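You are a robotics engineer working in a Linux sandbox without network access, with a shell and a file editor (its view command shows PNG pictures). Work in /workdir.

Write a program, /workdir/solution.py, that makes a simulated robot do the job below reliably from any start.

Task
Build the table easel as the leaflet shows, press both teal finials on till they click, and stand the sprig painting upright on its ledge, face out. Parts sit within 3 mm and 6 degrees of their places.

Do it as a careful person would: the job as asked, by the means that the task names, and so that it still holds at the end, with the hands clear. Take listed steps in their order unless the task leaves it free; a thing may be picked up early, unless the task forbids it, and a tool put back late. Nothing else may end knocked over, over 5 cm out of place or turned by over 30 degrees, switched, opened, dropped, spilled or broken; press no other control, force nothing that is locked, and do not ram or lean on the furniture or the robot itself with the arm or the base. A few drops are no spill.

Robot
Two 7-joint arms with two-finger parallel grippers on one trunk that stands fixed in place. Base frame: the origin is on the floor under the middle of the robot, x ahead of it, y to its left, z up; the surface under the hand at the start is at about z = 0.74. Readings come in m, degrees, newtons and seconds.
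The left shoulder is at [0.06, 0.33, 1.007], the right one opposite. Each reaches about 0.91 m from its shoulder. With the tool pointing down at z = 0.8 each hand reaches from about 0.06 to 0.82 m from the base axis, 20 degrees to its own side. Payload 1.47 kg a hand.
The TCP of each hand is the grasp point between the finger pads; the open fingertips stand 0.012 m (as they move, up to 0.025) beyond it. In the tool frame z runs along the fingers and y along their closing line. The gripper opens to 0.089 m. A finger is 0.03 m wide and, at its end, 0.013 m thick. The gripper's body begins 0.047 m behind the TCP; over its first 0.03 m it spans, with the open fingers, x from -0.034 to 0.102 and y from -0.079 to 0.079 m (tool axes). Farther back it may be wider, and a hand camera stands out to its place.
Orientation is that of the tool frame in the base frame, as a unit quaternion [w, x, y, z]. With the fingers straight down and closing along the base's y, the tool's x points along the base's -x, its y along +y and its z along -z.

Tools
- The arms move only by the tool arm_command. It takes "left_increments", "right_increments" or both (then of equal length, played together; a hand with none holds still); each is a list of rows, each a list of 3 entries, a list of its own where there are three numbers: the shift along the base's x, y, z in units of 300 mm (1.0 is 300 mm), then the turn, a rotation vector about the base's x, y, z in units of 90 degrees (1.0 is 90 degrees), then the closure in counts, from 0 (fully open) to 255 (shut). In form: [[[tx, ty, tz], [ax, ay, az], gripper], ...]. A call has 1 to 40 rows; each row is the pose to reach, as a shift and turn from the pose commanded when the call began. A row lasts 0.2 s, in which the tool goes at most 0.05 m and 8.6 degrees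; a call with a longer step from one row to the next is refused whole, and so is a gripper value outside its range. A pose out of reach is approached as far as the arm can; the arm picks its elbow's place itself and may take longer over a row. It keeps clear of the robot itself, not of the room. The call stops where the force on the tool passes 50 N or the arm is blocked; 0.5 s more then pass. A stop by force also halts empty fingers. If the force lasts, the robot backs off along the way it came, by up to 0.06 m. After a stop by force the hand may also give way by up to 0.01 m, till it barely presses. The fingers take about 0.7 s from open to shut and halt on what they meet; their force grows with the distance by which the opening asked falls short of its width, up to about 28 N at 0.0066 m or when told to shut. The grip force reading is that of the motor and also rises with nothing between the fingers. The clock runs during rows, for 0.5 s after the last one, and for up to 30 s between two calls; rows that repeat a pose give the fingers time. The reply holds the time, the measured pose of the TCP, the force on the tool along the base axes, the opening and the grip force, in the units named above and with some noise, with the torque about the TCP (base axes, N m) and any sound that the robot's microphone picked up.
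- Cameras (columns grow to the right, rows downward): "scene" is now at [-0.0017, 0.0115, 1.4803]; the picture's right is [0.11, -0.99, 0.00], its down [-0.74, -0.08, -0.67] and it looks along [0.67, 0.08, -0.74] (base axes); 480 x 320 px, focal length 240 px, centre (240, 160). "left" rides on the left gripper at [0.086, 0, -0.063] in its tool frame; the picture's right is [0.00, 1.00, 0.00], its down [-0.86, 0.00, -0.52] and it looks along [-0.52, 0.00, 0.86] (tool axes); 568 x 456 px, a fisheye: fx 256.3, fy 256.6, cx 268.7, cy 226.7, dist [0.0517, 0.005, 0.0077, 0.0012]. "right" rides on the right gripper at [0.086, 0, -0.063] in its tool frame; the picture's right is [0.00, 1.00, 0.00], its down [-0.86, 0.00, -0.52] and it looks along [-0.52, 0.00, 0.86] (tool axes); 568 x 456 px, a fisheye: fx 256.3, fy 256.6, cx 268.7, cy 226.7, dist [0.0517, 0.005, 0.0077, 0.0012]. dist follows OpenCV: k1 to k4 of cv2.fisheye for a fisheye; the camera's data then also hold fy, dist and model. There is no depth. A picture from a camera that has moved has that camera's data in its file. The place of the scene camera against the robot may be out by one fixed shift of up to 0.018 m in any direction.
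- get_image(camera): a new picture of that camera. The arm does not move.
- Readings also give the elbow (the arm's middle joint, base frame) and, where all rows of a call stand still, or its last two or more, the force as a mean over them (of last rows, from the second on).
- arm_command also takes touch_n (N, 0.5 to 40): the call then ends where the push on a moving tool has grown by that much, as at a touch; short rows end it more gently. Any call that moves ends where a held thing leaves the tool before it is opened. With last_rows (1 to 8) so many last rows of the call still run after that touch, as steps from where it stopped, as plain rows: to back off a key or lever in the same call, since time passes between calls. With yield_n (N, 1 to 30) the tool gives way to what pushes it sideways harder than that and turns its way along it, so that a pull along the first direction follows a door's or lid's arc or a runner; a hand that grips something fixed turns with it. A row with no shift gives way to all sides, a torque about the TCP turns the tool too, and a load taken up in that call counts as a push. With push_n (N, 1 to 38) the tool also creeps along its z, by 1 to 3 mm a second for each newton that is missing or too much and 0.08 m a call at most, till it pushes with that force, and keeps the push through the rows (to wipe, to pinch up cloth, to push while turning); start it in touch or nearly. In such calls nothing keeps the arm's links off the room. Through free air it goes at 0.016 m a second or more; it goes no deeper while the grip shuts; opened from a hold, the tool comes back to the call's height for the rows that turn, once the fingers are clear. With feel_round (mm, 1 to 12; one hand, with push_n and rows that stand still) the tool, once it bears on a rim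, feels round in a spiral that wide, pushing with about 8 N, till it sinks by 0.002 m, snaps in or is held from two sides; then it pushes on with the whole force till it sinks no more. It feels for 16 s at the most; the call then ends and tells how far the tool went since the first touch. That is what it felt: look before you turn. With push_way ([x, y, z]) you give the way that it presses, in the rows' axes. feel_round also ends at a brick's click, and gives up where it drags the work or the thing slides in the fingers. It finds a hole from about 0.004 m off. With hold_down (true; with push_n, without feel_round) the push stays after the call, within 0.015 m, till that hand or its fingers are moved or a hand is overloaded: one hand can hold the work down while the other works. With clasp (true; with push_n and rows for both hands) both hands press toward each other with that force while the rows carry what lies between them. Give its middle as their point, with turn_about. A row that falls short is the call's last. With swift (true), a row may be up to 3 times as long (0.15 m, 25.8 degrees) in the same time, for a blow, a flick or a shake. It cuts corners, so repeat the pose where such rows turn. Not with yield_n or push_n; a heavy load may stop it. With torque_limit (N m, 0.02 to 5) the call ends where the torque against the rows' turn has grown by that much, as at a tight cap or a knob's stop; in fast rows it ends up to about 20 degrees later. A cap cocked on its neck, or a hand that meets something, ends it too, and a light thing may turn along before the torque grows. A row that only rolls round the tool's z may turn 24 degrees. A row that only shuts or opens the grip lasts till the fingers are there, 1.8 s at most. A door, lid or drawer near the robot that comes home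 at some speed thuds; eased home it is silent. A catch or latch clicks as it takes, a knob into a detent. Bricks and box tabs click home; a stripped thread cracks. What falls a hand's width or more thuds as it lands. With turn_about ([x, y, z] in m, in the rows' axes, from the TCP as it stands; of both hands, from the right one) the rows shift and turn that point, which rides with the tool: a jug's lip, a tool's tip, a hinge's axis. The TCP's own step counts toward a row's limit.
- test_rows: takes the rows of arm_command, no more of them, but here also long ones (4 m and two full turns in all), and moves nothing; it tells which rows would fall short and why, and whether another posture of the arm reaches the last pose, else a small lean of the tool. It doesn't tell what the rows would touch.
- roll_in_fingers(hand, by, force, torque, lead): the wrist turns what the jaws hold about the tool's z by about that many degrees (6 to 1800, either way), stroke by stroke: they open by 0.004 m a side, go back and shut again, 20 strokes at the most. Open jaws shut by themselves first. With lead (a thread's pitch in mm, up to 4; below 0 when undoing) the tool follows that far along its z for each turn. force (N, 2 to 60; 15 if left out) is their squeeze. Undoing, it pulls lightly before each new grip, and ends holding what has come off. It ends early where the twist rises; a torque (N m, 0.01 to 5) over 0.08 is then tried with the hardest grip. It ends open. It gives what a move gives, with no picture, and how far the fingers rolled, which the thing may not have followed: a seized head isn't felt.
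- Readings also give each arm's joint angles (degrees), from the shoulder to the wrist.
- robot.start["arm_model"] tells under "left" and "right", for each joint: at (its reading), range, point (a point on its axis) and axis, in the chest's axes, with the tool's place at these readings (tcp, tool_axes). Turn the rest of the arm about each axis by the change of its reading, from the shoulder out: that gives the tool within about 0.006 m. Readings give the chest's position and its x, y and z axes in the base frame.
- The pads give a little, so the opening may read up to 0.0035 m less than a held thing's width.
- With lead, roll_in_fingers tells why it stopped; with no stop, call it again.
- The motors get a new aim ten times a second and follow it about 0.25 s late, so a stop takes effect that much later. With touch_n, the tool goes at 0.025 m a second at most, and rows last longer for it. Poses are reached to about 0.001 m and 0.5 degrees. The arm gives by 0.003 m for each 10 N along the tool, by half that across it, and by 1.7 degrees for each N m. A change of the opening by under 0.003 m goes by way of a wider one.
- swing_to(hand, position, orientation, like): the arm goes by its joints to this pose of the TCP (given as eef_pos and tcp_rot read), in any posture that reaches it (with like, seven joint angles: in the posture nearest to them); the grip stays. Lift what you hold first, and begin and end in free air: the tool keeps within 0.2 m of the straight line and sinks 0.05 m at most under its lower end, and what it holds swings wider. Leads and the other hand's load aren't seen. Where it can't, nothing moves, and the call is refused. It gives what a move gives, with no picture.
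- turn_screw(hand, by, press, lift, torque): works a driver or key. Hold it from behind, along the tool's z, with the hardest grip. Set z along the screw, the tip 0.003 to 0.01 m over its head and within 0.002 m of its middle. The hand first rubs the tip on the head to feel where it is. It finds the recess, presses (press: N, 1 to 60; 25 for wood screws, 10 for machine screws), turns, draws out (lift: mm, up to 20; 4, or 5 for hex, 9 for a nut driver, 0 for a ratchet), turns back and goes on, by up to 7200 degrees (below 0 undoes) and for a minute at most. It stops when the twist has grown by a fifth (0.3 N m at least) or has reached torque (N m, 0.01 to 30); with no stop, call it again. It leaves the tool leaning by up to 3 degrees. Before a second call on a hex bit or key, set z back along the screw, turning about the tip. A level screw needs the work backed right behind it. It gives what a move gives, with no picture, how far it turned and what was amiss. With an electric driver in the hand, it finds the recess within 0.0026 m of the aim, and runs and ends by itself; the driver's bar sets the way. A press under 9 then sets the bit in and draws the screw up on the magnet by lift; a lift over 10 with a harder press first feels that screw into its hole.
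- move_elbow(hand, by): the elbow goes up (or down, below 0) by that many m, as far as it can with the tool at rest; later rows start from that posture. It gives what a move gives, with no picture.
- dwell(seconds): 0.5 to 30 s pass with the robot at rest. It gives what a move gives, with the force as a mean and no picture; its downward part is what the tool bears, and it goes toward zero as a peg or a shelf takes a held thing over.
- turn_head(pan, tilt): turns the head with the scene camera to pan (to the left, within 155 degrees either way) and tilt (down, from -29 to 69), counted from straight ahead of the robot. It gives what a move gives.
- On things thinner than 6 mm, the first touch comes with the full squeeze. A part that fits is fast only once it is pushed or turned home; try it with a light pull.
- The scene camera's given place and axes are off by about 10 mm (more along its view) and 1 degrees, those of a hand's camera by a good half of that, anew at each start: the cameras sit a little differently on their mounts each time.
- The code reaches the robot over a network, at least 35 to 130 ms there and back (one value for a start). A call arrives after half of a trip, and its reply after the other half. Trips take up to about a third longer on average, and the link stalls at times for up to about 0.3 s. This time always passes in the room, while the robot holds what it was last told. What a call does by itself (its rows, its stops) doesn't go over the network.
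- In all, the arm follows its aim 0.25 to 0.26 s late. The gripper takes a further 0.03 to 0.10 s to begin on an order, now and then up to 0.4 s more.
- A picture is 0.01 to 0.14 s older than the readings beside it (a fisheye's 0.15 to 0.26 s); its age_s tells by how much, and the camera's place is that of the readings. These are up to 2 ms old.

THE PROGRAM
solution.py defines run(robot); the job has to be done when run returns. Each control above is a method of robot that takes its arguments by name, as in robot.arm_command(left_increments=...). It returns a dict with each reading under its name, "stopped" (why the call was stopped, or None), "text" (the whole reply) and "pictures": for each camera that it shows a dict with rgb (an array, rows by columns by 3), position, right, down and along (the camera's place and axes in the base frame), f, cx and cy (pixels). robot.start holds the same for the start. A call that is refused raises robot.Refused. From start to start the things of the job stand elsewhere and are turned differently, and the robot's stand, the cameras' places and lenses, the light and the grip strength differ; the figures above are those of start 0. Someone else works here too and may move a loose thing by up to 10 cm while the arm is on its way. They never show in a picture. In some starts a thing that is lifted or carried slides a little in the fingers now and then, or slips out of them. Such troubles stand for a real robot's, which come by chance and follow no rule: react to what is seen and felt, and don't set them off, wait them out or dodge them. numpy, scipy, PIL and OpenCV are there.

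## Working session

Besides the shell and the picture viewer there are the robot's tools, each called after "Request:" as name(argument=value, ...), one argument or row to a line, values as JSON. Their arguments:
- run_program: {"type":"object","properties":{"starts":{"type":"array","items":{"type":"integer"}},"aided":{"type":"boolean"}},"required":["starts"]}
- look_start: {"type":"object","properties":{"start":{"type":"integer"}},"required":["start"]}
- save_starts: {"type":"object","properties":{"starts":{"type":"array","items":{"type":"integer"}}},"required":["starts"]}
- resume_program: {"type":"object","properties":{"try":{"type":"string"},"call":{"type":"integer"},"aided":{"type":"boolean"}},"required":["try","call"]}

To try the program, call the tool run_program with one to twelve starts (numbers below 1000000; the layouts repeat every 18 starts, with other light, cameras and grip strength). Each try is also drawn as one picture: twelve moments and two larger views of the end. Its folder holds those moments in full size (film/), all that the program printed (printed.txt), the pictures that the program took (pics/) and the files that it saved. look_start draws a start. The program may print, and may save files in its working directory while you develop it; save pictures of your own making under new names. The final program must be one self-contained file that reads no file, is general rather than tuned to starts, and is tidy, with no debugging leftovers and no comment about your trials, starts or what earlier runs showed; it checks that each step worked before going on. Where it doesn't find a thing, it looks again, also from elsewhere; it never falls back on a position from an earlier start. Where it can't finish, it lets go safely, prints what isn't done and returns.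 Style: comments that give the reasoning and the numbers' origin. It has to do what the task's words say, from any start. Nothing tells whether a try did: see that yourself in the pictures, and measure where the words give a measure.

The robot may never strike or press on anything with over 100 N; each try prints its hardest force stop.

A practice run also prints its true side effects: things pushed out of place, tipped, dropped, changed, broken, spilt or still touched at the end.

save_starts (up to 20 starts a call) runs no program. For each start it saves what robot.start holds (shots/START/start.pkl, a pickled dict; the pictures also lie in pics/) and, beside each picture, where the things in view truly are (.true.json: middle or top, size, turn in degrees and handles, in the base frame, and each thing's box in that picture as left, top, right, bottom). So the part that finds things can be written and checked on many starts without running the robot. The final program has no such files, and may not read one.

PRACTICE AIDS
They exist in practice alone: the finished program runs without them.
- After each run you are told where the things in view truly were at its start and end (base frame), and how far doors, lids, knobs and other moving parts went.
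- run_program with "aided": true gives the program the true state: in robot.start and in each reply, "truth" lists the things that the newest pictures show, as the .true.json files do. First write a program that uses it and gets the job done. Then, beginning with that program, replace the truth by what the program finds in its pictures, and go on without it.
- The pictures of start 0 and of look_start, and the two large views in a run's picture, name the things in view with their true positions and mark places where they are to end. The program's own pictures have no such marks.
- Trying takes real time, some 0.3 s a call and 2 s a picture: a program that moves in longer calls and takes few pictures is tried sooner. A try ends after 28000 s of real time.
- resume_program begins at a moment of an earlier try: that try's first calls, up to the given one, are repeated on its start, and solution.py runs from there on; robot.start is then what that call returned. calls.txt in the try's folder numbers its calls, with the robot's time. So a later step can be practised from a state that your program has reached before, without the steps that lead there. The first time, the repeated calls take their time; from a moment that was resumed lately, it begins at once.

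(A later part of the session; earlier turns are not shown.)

```bash
cd /workdir && cat src/d_see.py
```

```text
# ---------------------------------------------------------------- calibration

def ground_grid(low, high, step):
    """Points (rows along y, columns along x) of a level patch, at z = 0."""
    xs, ys = np.meshgrid(np.arange(low[0], high[0], step), np.arange(low[1], high[1], step))
    return np.stack([xs, ys, 0 * xs], -1)


def match_patches(views, grid, reach):
    """Pairs of views and the points of a level grid at which both show the same bit of texture."""
    half, flats, masks, pairs = 10, [], [], []
    for view in views:
        pixels = view.project(grid)
        flat = np.log(np.maximum(view.sample(view.rgb.mean(2, np.float32), pixels, cv2.INTER_CUBIC), 0) + 12)
        mask = view.sample(view.open_view, pixels, cv2.INTER_NEAREST)
        mask[np.linalg.norm(grid - view.eye, axis=2) > 0.45] = 0   # too coarse from farther away
        flats.append(cv2.GaussianBlur(flat, (0, 0), 0.9) - cv2.GaussianBlur(flat, (0, 0), 5))
        masks.append(cv2.erode(mask, np.ones((2 * half + 5,) * 2, np.uint8)))
    wide = half + reach
    for i, flat in enumerate(flats):
        corners = cv2.goodFeaturesToTrack(flat, 250, 0.002, 14, mask=masks[i], blockSize=9)
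        for (x, y), j in itertools.product([] if corners is None else corners[:, 0].astype(int), range(len(views))):
            if j == i or not masks[j][y, x] or min(x, y, flat.shape[1] - 1 - x, flat.shape[0] - 1 - y) < wide:
                continue
            likeness = cv2.matchTemplate(flats[j][y - wide:y + wide + 1, x - wide:x + wide + 1],
                                         flat[y - half:y + half + 1, x - half:x + half + 1], cv2.TM_CCOEFF_NORMED)
            _, best, _, (a, b) = cv2.minMaxLoc(likeness)
            if best < 0.8 or min(a, b) == 0 or max(a, b) == 2 * reach:
                continue
            n = likeness[b - 1:b + 2, a - 1:a + 2].astype(float)
            cross = (n[0, 2] + n[2, 0] - n[0, 0] - n[2, 2]) / 4
            sharpness = np.array([[2 * best - n[1, 0] - n[1, 2], cross], [cross, 2 * best - n[0, 1] - n[2, 1]]])
            if np.linalg.eigvalsh(sharpness)[0] > 0.02:   # a spot, not a line
                peak = np.linalg.solve(sharpness, [n[1, 2] - n[1, 0], n[2, 1] - n[0, 1]]) / 2 + (a - reach, b - reach)
                pairs.append((i, j, *grid[y, x], *(grid[y, x] + np.r_[peak, 0] * (grid[0, 1, 0] - grid[0, 0, 0]))))
    pairs = np.reshape(pairs, (-1, 8))
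    return pairs[:, 0].astype(int), pairs[:, 1].astype(int), pairs[:, 2:5], pairs[:, 5:]


def calibrate(views, height):
    """A hand camera's true mount: the one with which sight lines to the same spots meet best.

    Also returns the share of lines that then meet within 0.5 mm, as a check.
    """
    eyes = np.array([view.eye for view in views])
    grid = ground_grid(eyes.min(0) - 0.2, eyes.max(0) + 0.2, MM) + height * Z
    stated, change = inverse(views[0].tool) @ views[0].pose, np.zeros(6)

    def mount(change):
        return stated @ shift(change[:3]) @ turn(change[3:], np.degrees(1))

    def cameras():
        return np.array([view.pose[:3, :3] for view in views]), np.array([view.eye for view in views])

    def misses(change):
        for view in views:
            view.remount(mount(change))
        axes, eyes = cameras()
        a, b = np.einsum("nij,nj->ni", axes[first], sight_a), np.einsum("nij,nj->ni", axes[second], sight_b)
        across_a, across_b = np.cross(eyes[second] - eyes[first], a), np.cross(eyes[second] - eyes[first], b)
        miss = (across_a * b).sum(1) / np.sqrt((across_a ** 2 + across_b ** 2).sum(1) + 1e-12)
        return np.r_[miss / MM, change * np.repeat([25, 20], 3)]   # a weak pull toward the stated mount

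    for reach, scales in ((24, (1.5, 0.5)), (5, (0.2,)), (4, (0.2,))):
        first, second, spot_a, spot_b = match_patches(views, grid, reach)
        axes, eyes = cameras()
        sight_a = np.einsum("ni,nij->nj", spot_a - eyes[first], axes[first])
        sight_b = np.einsum("ni,nij->nj", spot_b - eyes[second], axes[second])
        for scale in scales:
            change = least_squares(misses, change, loss="cauchy", f_scale=scale, x_scale=MM).x
        met = np.abs(misses(change)[:-6]) < 0.5
    return mount(change), met.sum() / max(len(met), 100)


# ---------------------------------------------------------------- fitting a part to pictures

def moves(steps, frame):
    """Rigid motions from rows of (shift, rotation vector in degrees), given in a frame's axes about its origin."""
    T = np.tile(np.eye(4), (len(steps), 1, 1))
    T[:, :3, :3], T[:, :3, 3] = Rotation.from_rotvec(steps[:, 3:], degrees=True).as_matrix(), steps[:, :3]
    return frame @ T @ inverse(frame)


def visible_edges(shape, T, views, others):
    """For the nearest views that show some of a part: the view and the edge points and tangents (part's frame)."""
    found = []
    for view in sorted(views, key=lambda view: distance(view.pose, T)):
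        if len(found) == 5 and shape is not BOARD:
            break
        if not view.sees(apply(T, np.vstack([shape.corners, shape.points]))).any():
            continue
        points, tangents = shape.outline(apply(inverse(T), view.eye))
        sight = unit(apply(T, points) - view.eye)
        seen = view.sees(apply(T, points), others) & (np.abs((tangents @ T[:3, :3].T * sight).sum(1)) < 0.95)
        if seen.sum() >= 8:
            found.append((view, points[seen], tangents[seen]))
    return found


def rate(poses, edges, reach):
    """How well each of many poses lays the edges on edges of the pictures (0 to 1), give or take reach."""
    total, count = np.zeros(len(poses)), 0
    thin = max(1, sum(len(points) for _, points, _ in edges) // 160)
    for view, points, tangents in edges:
        places = points[::thin] @ poses[:, :3, :3].transpose(0, 2, 1) + poses[:, None, :3, 3]
        pixels = view.project(places)
        way = view.project(places + MM * tangents[::thin] @ poses[:, :3, :3].transpose(0, 2, 1)) - pixels
        maps, cell = view.edges_near(reach * view.focal[0] / np.linalg.norm(places[0].mean(0) - view.eye))
        u, v = (np.clip(np.rint(pixels[..., k]).astype(int), 0, maps.shape[2 - k] * cell - cell) for k in (0, 1))
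        total += (maps[direction_bin(way[..., 0], way[..., 1]), v // cell, u // cell] * view.open_view[v, u]).sum(1)
        count += u.shape[1]
    return total / (255 * max(count, 1))


def nearest_edges(view, places, tangents, reach):
    """For points of a model edge: their normals in the picture, and the way to and firmness of the edge there."""
    pixels = view.project(places)
    way = unit(view.project(places + MM * tangents) - pixels)
    normals = way[:, ::-1] * (1, -1)
    offsets = np.arange(-2.5 * reach - 1.5, 2.5 * reach + 1.51, 0.5)
    lines = pixels[:, None] + offsets[:, None] * normals[:, None]
    strips = np.array([view.sample(view.smooth, lines + k * way[:, None], cv2.INTER_CUBIC) for k in (-1.2, 0, 1.2)])
    profile = strips.mean(0)
    slope = np.sqrt(((profile[:, 2:] - profile[:, :-2]) ** 2).mean(2))
    lengthwise = np.sqrt(((strips[2] - strips[0]) ** 2).mean(2))[:, 2:-2] / 2.4
    left, middle, right = slope[:, :-2], slope[:, 1:-1], slope[:, 2:]
    firm = firmness(np.maximum(middle - lengthwise, 0) / (profile.mean((1, 2))[:, None] + 25))
    firm *= (middle >= left) & (middle > right)
    offset = offsets[2:-2] + 0.25 * (right - left) / np.maximum(2 * middle - left - right, 1e-6)
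    pick = np.arange(len(places)), (firm * np.sqrt(middle) * np.exp(-0.5 * (offset / reach) ** 2)).argmax(1)
    return normals, np.clip(offset[pick], -3 * reach, 3 * reach), firm[pick]


class Fit:
    """A part's pose, the share of its visible edges that the pictures bear out, and how many points that was."""

    def __init__(self, T, support=0.0, count=0):
        self.pose, self.support, self.count = T, support, count


def edge_equations(view, T, points, tangents, reach, frames):
    """What lays a part's edge points on the picture's edges: weighted slopes (six for each frame in which
    the part could be moved) and ways in pixels, and how well each point is borne out already."""
    places, step = apply(T, points), np.repeat([0.1 * MM, 0.1], 3)
    normals, offset, firm = nearest_edges(view, places, tangents @ T[:3, :3].T, reach)
    nudged = np.array([apply(M, places) for frame in frames for M in moves(np.diag(step), frame)])
    slopes = ((view.project(nudged) - view.project(places)) * normals).sum(2).T / np.tile(step, len(frames))
    # Errors of neighbouring points go together, so each counts as if it were 1.2 pixels unsure.
    weight = np.sqrt(firm) / (1 + (offset / reach) ** 2) / 1.2
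    return slopes * weight[:, None], offset * weight, firm * np.exp(-0.5 * (offset / 0.8) ** 2)


def teal(colours):
    """High where green is well over red and, unlike on the blue board, as strong as blue."""
    red, green, blue = np.moveaxis(colours + 8, -1, 0)
    return (green - red) / (green + red) - np.maximum(blue - green, 0) / (blue + green)


def teal_rim(T, edges):
    """The share of a finial's outline that is clearly more teal 1.5 mm inside than as far outside."""
    steps = []
    for view, points, _ in edges:
        spokes = points - FINIAL.middle
        outermost = np.abs(unit(spokes) @ unit(apply(inverse(T), view.eye) - FINIAL.middle)) < 0.55
        places = apply(T, [FINIAL.middle + spokes * scale for scale in (0.87, 1.13)])
        inner, outer = teal(view.sample(view.smooth, view.project(places)))
        steps += np.clip((inner - outer)[outermost] / 0.08, 0, 1).tolist()
    return np.mean(steps or [0])


def refine(shape, T, views, others, guess, spread, frame):
    """Slide the part's edges onto the nearest ones in the pictures, held near the guess by its spread."""
    for reach in (2.0, 2.0, 1.2, 1.2, 0.8, 0.8):
        if reach > 1.5:
            edges = visible_edges(shape, T, views, others)
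        if not edges:
            return Fit(T)
        change = inverse(frame) @ T @ inverse(guess) @ frame
        back = -np.r_[change[:3, 3], rotation_between(np.eye(4), change)] / spread
        slopes, ways, borne = map(np.concatenate, zip(*(edge_equations(view, T, points, tangents, reach, [frame])
                                                        for view, points, tangents in edges)))
        step = np.linalg.lstsq(np.vstack([np.diag(1 / spread), slopes]), np.r_[back, ways], rcond=None)[0]
        T = moves(step[None], frame)[0] @ T
    if shape is FINIAL:   # dark teal has faint edges on the blue board and in its own shadow, but its hue stands out
        return Fit(T, (borne.mean() + teal_rim(T, edges)) / 2, len(borne))
    return Fit(T, borne.mean(), len(borne))


def recalibrate(views, things, fixed):
    """A camera's mount, corrected together with the poses of things (shape, pose) that stand among fixed solids.

    The flat table leaves a shift of the camera and a turn of it hard to tell apart; tall parts do not.
    """
    spread = np.r_[2 * MM, 2 * MM, 2 * MM, 0.4, 0.4, 0.4, [2 * MM, 2 * MM, 0.5 * MM, 0.1, 0.1, 1] * len(things)]
    mount, total = inverse(views[0].tool) @ views[0].pose, np.zeros(len(spread))
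    for reach in (2.5, 2.0, 1.5, 1.2, 0.8, 0.8):
        rows, ways = [np.diag(1 / spread)], [-total / spread]
        for i, (shape, T) in enumerate(things):
            others = fixed + [solid for other, P in things if P is not T for solid in other.at(P)]
            for view, points, tangents in visible_edges(shape, T, views, others):
                slopes, way, _ = edge_equations(view, T, points, tangents, reach, [view.pose, T])
                rows.append(np.hstack([-slopes[:, :6]] + [slopes[:, 6:] * (k == i) for k in range(len(things))]))
                ways.append(way)
        step = np.linalg.lstsq(np.vstack(rows), np.concatenate(ways), rcond=None)[0]
        total, changes = total + step, moves(step.reshape(-1, 6), np.eye(4))
        mount, things = mount @ changes[0], [(shape, T @ M) for (shape, T), M in zip(things, changes[1:])]
        for view in views:
            view.remount(mount)
    return mount


def locate(shape, guess, views, others, spread, frame=None):
    """The pose near a guess that fits the pictures best.

    spread is how unsure the guess is: shifts in mm, then turns, in the axes and about the origin of frame
    (left out: the base's axes, the part's middle). A cloud of poses is narrowed down round by round.
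    """
    frame = shift(apply(guess, shape.middle)) if frame is None else frame
    spread = np.asarray(spread, float) * np.repeat([MM, 1], 3)
    edges = visible_edges(shape, guess, views, others)
    if not edges:
        return Fit(guess)
    arm = apply(inverse(frame) @ guess, shape.corners)
    effect = np.r_[1, 1, 1, [np.radians(np.linalg.norm(np.cross(axis, arm), axis=1).mean()) for axis in np.eye(3)]]
    wide = spread * effect > 0.8 * MM
    random, steps, scatter = np.random.default_rng(0), np.zeros((1, 6)), spread * wide
    while (scatter * effect).max() > 0.8 * MM:
        steps = np.vstack([steps, steps[random.integers(len(steps), size=900)] + random.normal(size=(900, 6)) * scatter])
        reach = (scatter * effect).max() * 0.3
        merit = rate(moves(steps, frame) @ guess, edges, reach) - 0.006 * ((steps / spread) ** 2).sum(1)
        kept, best = [], merit.max()
        while len(kept) < 8 and merit.max() > best - 0.12:   # the best, but not all from one peak
            kept.append(merit.argmax())
            merit[np.linalg.norm((steps - steps[kept[-1]]) * effect, axis=1) < 2 * reach] = -np.inf
        steps, scatter = steps[kept], np.minimum(scatter, 1.3 * reach / effect)
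    fits = [refine(shape, T, views, others, guess, spread, frame) for T in moves(steps[:3], frame) @ guess]
    return max(fits, key=lambda fit: fit.support)


def track(shape, guess, views, others, near, far, frame=None):
    """As locate, for a part that most likely has not moved (near) but may have (far)."""
    kept, moved = (locate(shape, guess, views, others, spread, frame) for spread in (near, far))
    return moved if moved.support > kept.support + 0.03 else kept


def redness(shape, T, views, others):
    """How much redder than green a part looks (logarithm of the ratio)."""
    values = []
    for view in views:
        points = apply(T, shape.skin)
        points = points[view.sees(points, others + shape.at(T), -0.5 * MM)]
        if len(points):
            colours = view.sample(view.smooth, view.project(points)[None])[0] + 5
            values += np.log(colours[:, 0] / colours[:, 1]).tolist()
    return np.median(values or [0])


# ---------------------------------------------------------------- searching the table

def peaks(scores, count, apart):
    """Rows and columns of the highest values of a map, at least apart cells from each other."""
    scores, found = scores.copy(), []
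    for _ in range(count):
        _, _, _, (column, row) = cv2.minMaxLoc(scores)
        found.append((row, column))
        cv2.circle(scores, (column, row), apart, -1.0, -1)
    return found


class Sweep:
    """Pictures redrawn as seen from straight above at chosen heights, to look for parts all over the table."""
    STEP = 3 * MM

    def __init__(self, views, ground):
        self.views, self.ground, self.known = views, ground, {}

    def edges(self, height):
        if height not in self.known:
            self.known[height] = self.layer(lambda flat: widen(edge_maps(flat), 1), height)
        return self.known[height]

    def layer(self, measure, height):
        """A measure of the redrawn pictures, averaged over those that show each spot."""
        total, weights, places = 0, 0.02, self.ground + height * Z
        for view in self.views:
            pixels = view.project(places)
            seen = cv2.erode(view.sample(view.open_view, pixels, cv2.INTER_NEAREST), None)
            steep = unit(view.eye - places)[..., 2]   # slanting views are coarse and often blocked
            weight = (seen * np.maximum(steep, 0) ** 3).astype(np.float32)
            total, weights = total + measure(view.sample(view.smooth, pixels)) * weight, weights + weight
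        return total / weights

    def by_edges(self, shape, rest, count):
        """Poses in which a part, resting as in rest, explains most edges."""
        points, tangents = shape.outline(apply(inverse(rest), Z))
        points, tangents = apply(rest, points), tangents @ rest[:3, :3].T
        chosen = np.flatnonzero((np.abs(tangents[:, 2]) < 0.3) & (points[:, 2] > 3 * MM))
        rows, columns = self.ground.shape[:2]
        rim = int(np.linalg.norm(points[:, :2], axis=1).max() / self.STEP) + 2
        heights = np.round(points[chosen, 2] / (4 * MM)) * 4 * MM
        maps = {h: np.pad(self.edges(h), ((0, 0), (rim, rim), (rim, rim))) for h in set(heights)}
        # A long straight edge in the room is no part: the ends and holes must be there as well as the flanks.
        main = max(tangents[chosen], key=lambda way: (np.abs(tangents[chosen] @ way) > 0.97).sum())
        flank = (np.abs(tangents[chosen] @ main) > 0.97).astype(int)
        best, best_yaw = np.zeros((rows, columns), np.float32), np.zeros((rows, columns))
        for yaw in range(0, 360, 4):
            T, totals = turn(Z, yaw), np.zeros((2, rows, columns), np.float32)
            cells = np.rint(apply(T, points[chosen]) / self.STEP).astype(int) + rim
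            bins = direction_bin(*apply(T, tangents[chosen]).T[:2])
            for (u, v, _), k, h, group in zip(cells, bins, heights, flank):
                totals[group] += maps[h][k, v:v + rows, u:u + columns]
            score = np.sqrt(totals.prod(0) / max(np.bincount(flank).prod(), 1)) / 255
            best_yaw[score > best] = yaw
            best = np.maximum(best, score)
        return [level(self.ground[cell], best_yaw[cell]) @ rest for cell in peaks(best, count, 7)]

    def board(self):
        """The board's rough pose, from the largest blue patch, or None if no patch has the board's size."""
        def blue(flat):
            red, _, blue = cv2.split(flat + 8)
            return (blue - red) / (blue + red)

        blueness = self.layer(blue, 0)   # judged against the bluest tenth, since the colour cast varies
        patch = (blueness > np.percentile(blueness, 90) - 0.08).astype(np.uint8)
        patch = cv2.morphologyEx(patch, cv2.MORPH_OPEN, np.ones((5, 5)))
        patch = cv2.morphologyEx(patch, cv2.MORPH_CLOSE, np.ones((17, 17)))   # bridges the parts that lie on it
        rims = cv2.findContours(patch, cv2.RETR_EXTERNAL, cv2.CHAIN_APPROX_SIMPLE)[0]
        if not rims:
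            return None
        middle, size, angle = cv2.minAreaRect(max(rims, key=cv2.contourArea))
        if np.abs(np.sort(size) * self.STEP - (0.32, 0.78)).max() > 0.07:
            return None
        yaw = (angle + 90 * (size[0] > size[1]) + 90) % 180 - 90
        return level(self.ground[0, 0] + np.r_[middle, 0] * self.STEP, yaw)

    def teal_spots(self, floors):
        """Where something teal lies at one of some heights, the clearest first."""
        spots = []
        for height in floors + 15 * MM:   # a finial is widest there
            scores = cv2.GaussianBlur(self.layer(lambda flat: teal(flat).clip(0), height), (0, 0), 2)
            spots += [(scores[cell], self.ground[cell] + height * Z) for cell in peaks(scores, 6, 8)]
        return [spot for score, spot in sorted(spots, key=lambda pair: -pair[0]) if score > 0.06]


def strange_lines(view, known, table):
    """Long straight edges of a picture, over the table and beside the known edge points, as pairs of points on a plane."""
    step = 1.2 * MM
    plane = ground_grid(view.eye - 0.35, view.eye + 0.35, step) + table.high[2] * Z   # on it, straight edges are straight
    red = view.sample(view.rgb[..., 0].copy(), view.project(plane))   # wood stands out best in red
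    segments, known = cv2.createLineSegmentDetector().detect(red)[0], KDTree(view.project(known))
    for pixels in [] if segments is None else segments.reshape(-1, 2, 2):
        a, b = plane[0, 0] + np.c_[pixels, (0, 0)] * step
        line = np.linspace(a, b, 9)
        if (np.linalg.norm(b - a) > 0.035 and view.sees(line).all()
                and table.gap(line - 0.01 * Z).min() < -9 * MM and np.median(known.query(view.project(line))[0]) > 3):
            yield np.array([a, b])


def lines_in_space(views, known, taken):
    """Straight edges that belong to nothing known (edge points; solids, the table last), the clearest first.

    A line of one picture is tried with its ends at all heights along their sight lines, against the other pictures.
    """
    rises, found = np.array(list(itertools.product(np.arange(0.005, 0.2, 0.005), repeat=2))), []
    stations = np.outer(np.linspace(0.05, 0.95, 10), X), np.tile(X, (10, 1))
    for view in views:
        others = sorted(views, key=lambda other: distance(other.pose, view.pose))[1:5]
        for ends in strange_lines(view, known, taken[-1]):
            tries = ends + (view.eye - ends) * (rises / (view.eye - ends)[:, 2])[..., None]
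            stretches = np.zeros((len(tries), 4, 4))   # each lays the x axis from 0 to 1 onto a try
            stretches[:, :3, 0], stretches[:, :3, 3] = tries[:, 1] - tries[:, 0], tries[:, 0]
            merit = rate(stretches, [(other, *stations) for other in others], 2 * MM)
            merit[np.linalg.norm(stretches[:, :3, 0], axis=1) > 0.155] = 0   # no part is that long
            a, b = tries[merit.argmax()]
            if np.median(np.min([solid.gap(np.linspace(a, b, 9)) for solid in taken], axis=0)) > 4 * MM:
                found.append((merit.max() ** 2 * np.linalg.norm(b - a), a, b))
    lines = []
    for _, a, b in sorted(found, key=lambda line: -line[0]):
        if all(np.linalg.norm(np.cross([a - c, b - c], unit(d - c)), axis=1).max() > 6 * MM for c, d in lines):
            lines.append((a, b))
    return lines


def poses_on_lines(shape, lines, views, taken, count):
    """Likely poses of a part that lies anyhow: each long edge on each line, slid along it and rolled about it."""
    def frame(a, b):
        return pose(Rotation.align_vectors([b - a], [X])[0].as_matrix(), a)

    rolls, rated = np.array([turn(X, angle) for angle in range(0, 360, 9)]), []
    for a, b in lines:
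        poses = [frame(a, b) @ shift(-slide, 0, 0) @ rolls @ inverse(frame(c, d))
                 for edge in shape.edges for c, d in (edge, edge[::-1])
                 for slide in np.arange(-3 * MM, np.linalg.norm(d - c) - np.linalg.norm(b - a) + 6 * MM, 6 * MM)]
        poses = np.reshape(poses, (-1, 4, 4))
        corners = np.unique(shape.corners.round(2), axis=0, return_index=True)[1]
        corners = (shape.corners[corners] @ poses[:, :3, :3].transpose(0, 2, 1) + poses[:, None, :3, 3])
        gaps = np.min([solid.gap(corners.reshape(-1, 3)) for solid in taken], axis=0).reshape(corners.shape[:2]).min(1)
        poses = poses[(gaps > -6 * MM) & (gaps < 12 * MM)]   # it neither sinks into things nor floats
        if len(poses):
            near = sorted(views, key=lambda view: np.linalg.norm(view.eye - a))[:4]
            rated += zip(rate(poses, [(view, shape.points, shape.tangents) for view in near], 2.5 * MM), poses)
    chosen = []
    for _, T in sorted(rated, key=lambda pair: -pair[0])[:300]:
        if all(KDTree(apply(T, shape.points)).query(apply(P, shape.points))[0].mean() > 3 * MM for P in chosen):
            chosen.append(T)
        if len(chosen) == count:
            break
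    return chosen
```

```bash
cd /workdir && cat src/e_world.py
```

```text
# ---------------------------------------------------------------- what is where

class Step:
    """A step of the leaflet: a kind of part, where on the base it is set, and from how far (mm) over that it engages."""

    def __init__(self, name, shape, foot, entry):
        self.name, self.shape, self.entry = name, shape, entry * MM
        self.place = self.final = shift(np.array(foot) * MM)
        if shape is PAINTING:
            # It is set down on its front bottom edge, leaning forward so that the hand clears the rail,
            # and then tipped back about its rear bottom edge until it meets the sides' slope.
            self.final = self.place @ shift(5.5 * MM, 0, 0) @ turn(Y, 18.6) @ shift(-6 * MM, 0, 0)
            self.place = self.place @ shift(-5 * MM, 0, 0) @ turn(Y, -6) @ shift(5 * MM, 0, 0)


PAINTING_FOOT = (TOE_PEG[0] + LEDGE_LIP + 7.5, 0, TOE_PEG[2] + LEDGE_FLOOR)   # 1.5 mm clear of the lip
STEPS = [Step("left side", SIDE, (0, SPAN, 0), 12), Step("right side", SIDE, (0, -SPAN, 0), 12),
         Step("ledge", LEDGE, TOE_PEG, 9.5), Step("rail", RAIL, TOP_PEG, 20),
         Step("left finial", FINIAL, np.add(TOP_PEG, (0, SPAN, RAIL_THICK)), 8),
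         Step("right finial", FINIAL, np.add(TOP_PEG, (0, -SPAN, RAIL_THICK)), 8),
         Step("painting", PAINTING, PAINTING_FOOT, 9)]


def resting(shape, rotation):
    """A part turned by rotation, with its middle over the origin and its lowest point at z = 0."""
    T = rotation @ shift(-shape.middle)
    return shift(0, 0, -apply(T, shape.corners)[:, 2].min()) @ T


# The ways in which a part can lie on a level surface, as turns from upright; the odd angles are
# those of the faces of its convex hull.
RESTS = {shape: [resting(shape, turn(axis, angle)) for axis, angle in turns] for shape, turns in {
    BASE: [(Y, 0)],
    SIDE: [(X, 90), (X, -90)],
    LEDGE: [(Y, 0), (Y, -90), (Y, 90), (Y, 155.8)],
    RAIL: [(Y, 0), (Y, 90)],
    FINIAL: [(Y, 0), (Y, 76), (Y, 180)],
    PAINTING: [(Y, 0), (Y, 90)]}.items()}

# From some rests (by their number) no grasp leads to upright. The part is then turned that way some
# 15 degrees past its tipping point and let go, high enough (mm) for the leaning fingers.
TIPPED = {(shape, number): shift(0, 0, height * MM) @ resting(shape, turn(Y, angle)) for shape, number, angle, height in
          [(LEDGE, 1, -45, 3), (LEDGE, 2, 45, 3), (LEDGE, 3, 233, 12), (RAIL, 1, 47, 8), (FINIAL, 2, 125, 9)]}

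# Turns that leave a part looking and working the same.
SYMMETRIES = {shape: [np.eye(4)] for shape in RESTS}
SYMMETRIES[FINIAL] = [turn(Z, angle) for angle in range(0, 360, 15)]
SYMMETRIES[RAIL] += [about(RAIL.middle, turn(axis, 180)) for axis in (X, Y, Z)]

# Turns that leave the painting's shape the same, and spots all over its sheet, to tell those apart by.
FLIPS = [about((0.5 * MM, 0, 51 * MM), turn(X, roll) @ turn(Z, half)) for roll in (0, 90, -90, 180) for half in (0, 180)]
SHEET = np.array([(-6, y, 51 + z) for y in range(-42, 43, 6) for z in range(-42, 43, 6)]) * MM

# What redness() gives for each part's colour under any of the lights; it tells the ledge from the rail.
TINTS = {BASE: (0.12, 0.42), SIDE: (0.14, 0.42), LEDGE: (0.32, 0.7), RAIL: (0.06, 0.25),
         FINIAL: (-0.9, -0.1), PAINTING: (0.02, 0.35)}

BEARS = {SIDE: (LEDGE, RAIL), LEDGE: (PAINTING,), RAIL: (FINIAL,), PAINTING: ()}

# How high over the board or the base a finial may come to lie: on them, on a block, on the ledge, on the rail.
PERCHES = np.array([0, 16, TOE_PEG[2] + LEDGE_FLOOR, TOP_PEG[2] + RAIL_THICK]) * MM

FOUND = 0.52   # a part that is there has a support of 0.6 to 0.9, a chance match less than 0.45


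def misfit(shape, T, goal):
    """By how far (m) and how much (degrees) a part is off a goal, whichever of its like ways round it is."""
    degrees = min(angle_between(T, goal @ S) for S in SYMMETRIES[shape])
    if shape is FINIAL:
        degrees = tilt(inverse(goal) @ T)
    return np.linalg.norm(apply(T, shape.middle) - apply(goal, shape.middle)), degrees


def rest_number(shape, T):
    """Which of its rests a part's pose is nearest to."""
    return int(np.argmin([min(tilt(T @ S @ inverse(rest)) for S in SYMMETRIES[shape]) for rest in RESTS[shape]]))


class Part:
    """A piece of the kit. It has no pose while it is lost or held; once built in, it has a step and a seat."""

    def __init__(self, shape, home=None):
        self.shape, self.name, self.home = shape, shape.name, home   # home: where on the board it is kept
        self.pose = self.last = None
        self.step = self.seat = None   # the seat is its pose on the base
        self.sure = False              # whether it is known which way round it lies
        self.held = False
        self.failures = collections.Counter()   # for each arm and grasp, how often that led to trouble


class World:
    """The board and the parts, as last seen."""

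    def __init__(self, board):
        self.base = Part(BASE, shift(-60 * MM, 0, 18 * MM))
        self.board = self.table = board   # the table's frame is where the board lay at first
        self.parts = [self.base, *(Part(SIDE, T) for T in SIDE_BLOCKS), Part(PAINTING, PAINTING_BLOCK),
                      Part(RAIL), Part(LEDGE), Part(FINIAL), Part(FINIAL)]
        self.painting, self.picture = self.parts[3], None   # the picture is its hues as it stood in its block

    def slabs(self):
        return [BOARD_SLAB.moved(self.board), TABLE_SLAB.moved(self.table)]

    def bodies(self, *but):
        return [solid for part in self.parts if part.pose is not None and part not in but
                for solid in part.shape.at(part.pose)]

    def solids(self, *but):
        """All that stands on the table and the board, but the given parts."""
        return BOARD.at(self.board) + self.bodies(*but)

    def ground(self, points):
        """The points, let down onto the table, the board or the base."""
        points = np.array(points, float)
        points[..., 2] = self.board[2, 3] - 6 * MM
        for T, half in ((self.board, (0.16, 0.39)), (self.base.pose, (0.06, 0.08))):
            if T is not None:
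                points[(np.abs(apply(inverse(T), points)[..., :2]) < half).all(-1), 2] = T[2, 3]
        return points

    def perch(self, point):
        """A point, let down onto the ground or, if one is within 6 mm of being under it, a block or a built part."""
        solids = BOARD.at(self.board) + [solid for part in self.built() if part.pose is not None
                                         for solid in part.shape.at(part.pose)]
        tops = [solid.high[2] for solid in solids
                if solid.high[2] < point[2] and solid.gap(np.array([[*point[:2], solid.high[2]]]))[0] < 6 * MM]
        return np.r_[point[:2], max([self.ground(point)[2], *tops])]

    def obstacles(self, *but):
        """All that a moving hand must keep off, also the room in which a lost part may be standing."""
        unknown = [box((-120, 120), (-120, 120), (-300, np.ptp(self.whole(part)[0].corners[:, 2]) / MM + 20))
                   .moved(shift(self.ground(part.last[:3, 3]))) for part in self.lost() if part.last is not None]
        return self.solids(*but) + self.slabs() + unknown

    def built(self):
        return [part for part in self.parts if part.seat is not None]

    def open_steps(self):
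        return [step for step in STEPS if all(part.step is not step for part in self.parts)]

    def lost(self):
        return [part for part in self.parts if part.pose is None and part.seat is None and not part.held]

    def put(self, part, T):
        """Note a pose, or with None that the part is lost; what is built on the base moves with it."""
        if T is None:
            part.last, part.sure = part.last if part.pose is None else part.pose, False
        part.pose = T
        if part is self.base:
            for other in self.built():
                other.pose = None if T is None else T @ other.seat

    def whole(self, part, bare=False):
        """The shape to look for, and what else stands about: unless bare, the base goes with all that is built on it."""
        members = self.built() if part is self.base and not bare else []
        return part.shape.joined([(other.shape, other.seat) for other in members]), self.solids(part, *members)

    def follow_board(self, views, spread):
        """Measure the board anew, within about spread mm of where it was. False if it is not there."""
        fit = locate(BOARD, self.board, views, self.bodies(), (spread, 0.7 * spread, 0.7, 0.1, 0.1, spread / 14))
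        if fit.support > FOUND - 0.1:
            self.board = level(fit.pose[:3, 3], heading(fit.pose))
        return fit.support > FOUND - 0.1

    def follow(self, part, views, screens=(), bare=False):
        """Measure a part anew near where it was. False if it is not there."""
        shape, others = self.whole(part, bare)
        fit = track(shape, part.pose, views, others + list(screens),
                    (0.7, 0.7, 0.3, 0.1, 0.1, 0.5), (6, 6, 0.3, 0.1, 0.1, 5))
        if fit.support < FOUND - 0.07:
            return False
        self.put(part, fit.pose)
        return True

    def adopt(self, part, step, T):
        """Count a part as built in if it is within the task's bounds, less the error of measuring."""
        seat = step.final
        if part.shape is PAINTING:   # it may stand anywhere along the ledge for now
            seat = shift(0, np.clip(apply(inverse(self.base.pose) @ T, PAINTING.middle)[1], -0.02, 0.02), 0) @ seat
        offset, degrees = misfit(part.shape, T, self.base.pose @ seat)
        if offset > 2.5 * MM or degrees > 4.5:
            return False
        part.step, part.seat, part.pose = step, seat, self.base.pose @ seat
        return True

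    def review(self, views, parts, strike=False):
        """Whether the pictures show built parts in their places. With strike, those that are not count as loose."""
        well = True
        for part in sorted(parts, key=lambda part: -STEPS.index(part.step)):
            fit = track(part.shape, part.pose, views, self.solids(part),
                        (0.7, 0.7, 0.7, 0.5, 0.5, 0.7), (3, 3, 4, 3, 3, 3))
            if fit.support > FOUND - 0.1 and self.adopt(part, part.step, fit.pose):
                continue
            well = False
            # What bears others, or has clicked on, cannot be taken up again without taking them along.
            bound = part.shape is FINIAL or any(other.shape in BEARS[part.shape] for other in self.built())
            if strike and fit.count > 40 and (fit.support < 0.3 or fit.support > FOUND and not bound):
                part.step = part.seat = None
                self.put(part, fit.pose if fit.support > FOUND else None)
        return well

    def blocks(self):
        """The poses in which a side stands in one of their blocks."""
        return [self.board @ T @ turn(Z, half) for T in SIDE_BLOCKS for half in (0, 180)]

    def elbow_room(self, spot, solids):
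        """How far a spot on the ground is from tall things and from the table's edge; 0.13 m is all that a hand needs."""
        brink = apply(inverse(self.table), spot)[0] - TABLE_FRONT * MM
        return min(clearance(spot + np.outer((0.06, 0.1, 0.14, 0.18), Z), solids, 0.13), brink + 0.02)

    def stages(self, part, near, rests):
        """Poses at which a part could be put down for a while, in its block or in one of the rests; handy ones first."""
        shape, solids = part.shape, self.solids(part)
        if shape is SIDE:
            yield from sorted((T for T in self.blocks() if clearance(apply(T, shape.skin), self.bodies(part)) > 0),
                              key=lambda T: distance(T, near))
        ways = []
        for rest, yaw in itertools.product(rests, range(0, 360, 45)):
            if all(misfit(shape, turn(Z, yaw) @ rest, way)[1] > 20 for way, _ in ways):
                ways.append((turn(Z, yaw) @ rest, []))
        spots = apply(self.board, ground_grid((-0.135, -0.36), (0.14, 0.37), 0.03).reshape(-1, 3))
        middle = apply(near, shape.middle)
        for spot in sorted(spots, key=lambda spot: 0.25 * np.linalg.norm(spot - middle) - self.elbow_room(spot, solids)):
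            for way, offered in ways:
                if all(np.linalg.norm(spot - old) > 0.08 for old in offered):
                    skin = apply(shift(spot) @ way, shape.skin)
                    if np.ptp(self.ground(skin)[:, 2]) < MM and clearance(skin, solids) >= 0.025:
                        offered.append(spot)
                        yield shift(spot) @ way

    def escapes(self, part):
        """Level pushes (way, length) that nothing stands against, those that bring a part most into the open first."""
        skin, solids, options = apply(part.pose, part.shape.skin), self.solids(part), []
        touching = min(clearance(skin, solids), 0) - 1.5 * MM
        bounds = np.maximum((0.13, 0.36), np.abs(apply(inverse(self.board), skin.mean(0))[:2]) + 3 * MM)
        for way in (self.base.pose[:3, :3] @ turn(Z, yaw)[:3, 0] for yaw in range(0, 360, 30)):
            ends = []
            for length in np.arange(0.01, 0.125, 0.01):
                middle = apply(inverse(self.board), skin.mean(0) + way * length)
                if clearance(skin + way * length, solids) < touching:
                    break
                if length > 0.025 and np.all(np.abs(middle[:2]) < bounds):
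                    shadow = self.ground(skin + way * length) * (1, 1, 0) + (self.board[2, 3] + 6 * MM) * Z
                    room = np.min([solid.gap(shadow) for solid in solids], axis=0)
                    ends.append((np.minimum(room, 0.035).mean() + 0.3 * min(room.min(), 0.03) - 0.03 * length
                                 + 0.2 * self.elbow_room(shadow.mean(0), solids), way, length))
            options += sorted(ends, key=lambda end: -end[0])[::4]
        return [option[1:] for option in sorted(options, key=lambda option: -option[0])]

    def slides(self, can_push):
        """Courses of pushes that take the flat painting to the table's front edge, short and roomy ones first.

        Each is given as its first push (way, length, and the normal of the edge that is pushed) and the pose at
        its end. A pad that is flush with an edge keeps its hold when it pushes up to 27 degrees aslant.
        """
        step, T, solids = 0.01, self.painting.pose, self.solids(self.painting)
        middle, ahead = self.ground(apply(T, PAINTING.middle)), unit(T[:3, 1] * (1, 1, 0))
        axes, flat = np.array([ahead, np.cross(Z, ahead)]), level(middle, heading(T @ turn(Z, 90))) @ RESTS[PAINTING][1]
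        column = np.vstack([apply(shift(0, 0, z) @ flat, PAINTING.skin) for z in (0.002, 0.03)])
        ridden = [solid for solid in solids if solid.gap(column).min() < -4 * MM]   # it can slide on over these
        others = [solid for solid in solids if solid not in ridden]
        touching = min(clearance(column, others), 4 * MM) - 1.5 * MM
        brink = apply(self.table, (TABLE_FRONT * MM, 0, -6 * MM))   # there it slopes from the board down to the table
        ramp = about(brink, turn(self.table[:3, 1], -7)) @ shift(0, 0, brink[2] - middle[2])

        @functools.cache
        def survey(*cell):
            offset = step * np.array(cell) @ axes
            x, y, _ = apply(inverse(self.table), middle + offset)
            inside = x - TABLE_FRONT * MM   # at 13 to 23 mm a finger fits under it, and it is still safe from falling
            room = clearance(column + offset, others, 0.015)
            barred = room < touching or not 0.013 < inside < 0.33 or abs(y) > 0.4
            return np.inf if barred else 1 + 400 * (0.015 - room), clearance(column + offset, ridden) < 0, inside < 0.023

        queue, costs = [(0, (0, 0), None)], {}
        while queue:
            cost, origin, first = heapq.heappop(queue)
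            if cost > costs.get(origin, np.inf):
                continue
            if survey(*origin)[2] and np.hypot(*origin) > 6 * survey(0, 0)[2]:   # not where it has just failed
                yield (unit(first[0] @ axes), step * np.hypot(*first[0]) * first[1], first[2] @ axes,
                       ramp @ shift(step * np.array(origin) @ axes) @ flat)
                continue
            for (i, j), slant in itertools.product(((1, 0), (-1, 0), (0, 1), (0, -1)), (0, 1, -1)):
                way = (2 * i - slant * j, 2 * j + slant * i) if slant else (i, j)
                fingers = middle + (step * np.array(origin) - 0.072 / (1 + abs(slant)) * np.array(way)) @ axes
                if not (clearance(fingers + np.outer((0.01, 0.04), Z), others) > 0.018 if first
                        else can_push(unit(way @ axes), 0.02, (i, j) @ axes)):
                    continue
                total, cell, riding = cost + 15 + 10 * abs(slant), origin, survey(*origin)[1]
                for count in itertools.count(1):
                    cell, rode = (cell[0] + way[0], cell[1] + way[1]), riding
                    effort, riding, _ = survey(*cell)
                    total += effort * (1 + 1.5 * abs(slant))
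                    if total == np.inf or riding and not rode:
                        break
                    if total < costs.get(cell, np.inf):
                        costs[cell] = total
                        heapq.heappush(queue, (total, cell, first or (way, count, (i, j))))

    def watch(self, view, *but):
        """Give up for lost the loose parts that a picture should show well and doesn't: someone moved them."""
        for part in self.parts[1:]:
            if part.pose is not None and part.seat is None and part not in but and distance(view.pose, part.pose) < 0.33:
                fit = locate(part.shape, part.pose, [view], self.solids(part), (0.7, 0.7, 0.3, 0.2, 0.2, 0.5))
                whole = len(part.shape.outline(apply(inverse(part.pose), view.eye))[0])
                if fit.count > 0.7 * whole and fit.support < 0.35:
                    self.put(part, None)

    def judge(self, part, guess, views, propped=False):
        """Fit a part near a guess; the support is marked down for a wrong colour or a place that is taken."""
        shape, others = self.whole(part)
        spread = (7, 7, 8, 12, 12, 6) if propped else (4, 4, 1, 0.3, 0.3, 15 if part.shape is FINIAL else 3)
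        fit = locate(shape, guess, views, others, spread)
        low, high = TINTS[part.shape]
        tint = redness(part.shape, fit.pose, views, others)
        fit.support -= 3 * max(low - tint, tint - high, 0) + 0.05 * propped   # a freer fit finds more by chance
        sunk = np.min([solid.gap(apply(fit.pose, part.shape.skin)) for solid in others + self.slabs()], axis=0)
        fit.support -= 0.04 * np.clip(-sunk.min() / MM - 3.5, 0, 3)   # more than that is no error of measuring
        if (sunk < -3 * MM).mean() > 0.15 or fit.count < 30:
            fit.support = 0
        return fit

    def settled(self, shape, T):
        """The pose made exactly level and set on the ground, if it is within measuring error of that."""
        for rest in RESTS[shape]:
            up = (T @ inverse(rest))[:3, 2]
            if shape is FINIAL:   # round: only the slope of its axis counts, and its y is taken level
                axis = T[:3, 2]
                if abs(tilt(T) - tilt(rest)) > 9:
                    continue
                flat = level(apply(T, shape.middle), np.degrees(np.arctan2(axis[1], axis[0])))
            elif up[2] > np.cos(np.radians(2.5)):
                flat = level(apply(T, shape.middle), heading(T @ inverse(rest)))
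            else:
                continue
            for flat[:3, 3] in (self.ground(flat[:3, 3]), self.perch(flat[:3, 3])):
                if abs(apply(flat @ rest, shape.middle)[2] - apply(T, shape.middle)[2]) < 2.5 * MM:
                    return flat @ rest
        return T

    def variants(self, shape, T):
        """The other ways in which a part could lie at the same place, lengthwise as in T."""
        spot = (self.perch if shape is FINIAL else self.ground)(apply(T, shape.middle))
        if shape is FINIAL:
            upright, lying, head_down = RESTS[FINIAL]
            return [shift(spot) @ way for way in [upright, head_down] + [turn(Z, yaw) @ lying for yaw in range(0, 360, 45)]]
        if shape in (LEDGE, RAIL):
            yaw = np.degrees(np.arctan2(-T[0, 1], T[1, 1]))
            return [level(spot, yaw + half) @ rest for rest in RESTS[shape] for half in (0, 180)[:1 + (shape is LEDGE)]]
        return []

    def confirm(self, part, guess, views):
        """Settle from close pictures just how a loose part lies. From afar a lip or a finial's foot hardly shows."""
        shape = part.shape
        propped = shape is not FINIAL and tilt(guess) > 1 and self.settled(shape, guess) is guess
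        best = self.judge(part, guess, views, propped)
        others = [(T, False) for T in self.variants(shape, best.pose)]
        if propped and shape in (LEDGE, RAIL):
            others += [(best.pose @ about(shape.middle, turn(Y, roll) @ turn(Z, half)), True)
                       for roll in (0, 90, 180, 270) for half in (0, 180)]
        for T, aslant in others:
            if aslant != propped or np.any(np.array(misfit(shape, T, best.pose)) > (4 * MM, 25)):
                fit = self.judge(part, T, views, aslant)
                best = fit if fit.support > best.support + 0.01 else best
        part.sure = best.support > FOUND
        if part.sure:
            T = self.settled(shape, best.pose)
            self.put(part, self.oriented(T, views) if shape is PAINTING else T)
        return part.sure

    def hues(self, T, views):
        """From yellow to purple, the hue at each spot of the painting's sheet; nan where no picture shows it."""
        spots, total, weights = apply(T, SHEET), 0, 0
        for view in views:
            weight = view.sees(spots, self.solids(self.painting)) * np.maximum(unit(spots - view.eye) @ T[:3, 0] - 0.2, 0)
            _, green, blue = view.sample(view.smooth, view.project(spots)[None])[0].T + 10
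            total, weights = total + weight * np.log(green / blue), weights + weight
        return total / np.where(weights > 0, weights, np.nan)

    def oriented(self, T, views):
        """The painting's pose, turned as its picture shows. If only its plain back shows, it has likely fallen forward."""
        def likeness(T):
            pairs = np.array([self.hues(T, views), self.picture])
            pairs = pairs[:, ~np.isnan(pairs).any(0)]
            if pairs.shape[1] < len(SHEET) / 3:
                return 0.5 + 0.05 * (T[2, 2] - T[0, 2])
            (seen, shared), (_, known) = np.cov(pairs)
            return shared / np.sqrt(known * max(seen, 0.1 * known))   # plain wood is like nothing

        return max((T @ flip for flip in FLIPS), key=likeness)

    def guesses(self, part, sweep):
        """Likely poses of a part anywhere in a sweep, the likeliest first."""
        if part.home is not None:
            yield self.board @ part.home
        if part.last is not None:   # it may have dropped straight into its place
            yield from (self.base.pose @ step.final for step in self.open_steps() if step.shape is part.shape)
        if part.shape is FINIAL:
            spots = [spot for spot in sweep.teal_spots(PERCHES) if spot[2] - self.perch(spot)[2] < 0.022][:4]
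            yield from itertools.chain(*zip(*(self.variants(FINIAL, shift(spot - FINIAL.middle)) for spot in spots)))
            return
        for rest in RESTS[part.shape]:
            for T in sweep.by_edges(part.shape, rest, 4):
                turned = about(apply(T, part.shape.middle), turn(Z, 180)) @ T
                if part is self.base:   # either way round it looks the same: the easel is to face the robot
                    yield min(T, turned, key=lambda T: angle_between(T, self.board))
                else:                   # from above, it hardly shows on which side the ledge's lip is
                    yield from (T, turned)[:1 + (part.shape is LEDGE)]

    def tumbles(self, part, views):
        """Likely poses of a part that has fallen onto an edge or against something."""
        known = np.vstack([apply(self.board, BOARD.points)]
                          + [apply(other.pose, other.shape.points) for other in self.parts if other.pose is not None])
        taken = self.solids() + self.slabs()
        return poses_on_lines(part.shape, lines_in_space(views, known, taken)[:8], views, taken, 6)

    def search(self, parts, views, middle=None):
        """Look for lost parts in the pictures, all over the table or round a point."""
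        centre, half = (self.board[:2, 3] - (0.05, 0), (0.26, 0.56)) if middle is None else (middle[:2], 0.2)
        sweep = Sweep(views, self.ground(ground_grid(centre - half, centre + half, Sweep.STEP)))
        for part in parts:
            fits, taken = [Fit(None)], self.solids(part)
            for T in self.guesses(part, sweep):
                if clearance(apply(T, [part.shape.middle]), taken) > -2 * MM:
                    fits.append(self.judge(part, T, views))
                # A finial fits fairly whichever way up, and one picture alone tells no height.
                if fits[-1].support > FOUND + (0.25 if part.shape is FINIAL else 0.08) and fits[-1].count > 60:
                    break
            else:
                aslant = [shift(0, 0, 6 * MM) @ fit.pose for fit in sorted(fits[1:], key=lambda fit: -fit.support)[:3]]
                aslant += [] if part.shape in (BASE, FINIAL) else self.tumbles(part, views)
                fits += [self.judge(part, T, views, propped=True) for T in aslant]
            best = max(fits, key=lambda fit: fit.support)
            if best.support > FOUND:
                self.put(part, self.settled(part.shape, best.pose))
                untouched = part.home is not None and part.last is None
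                part.sure = untouched and distance(part.pose, self.board @ part.home) < 5 * MM
```

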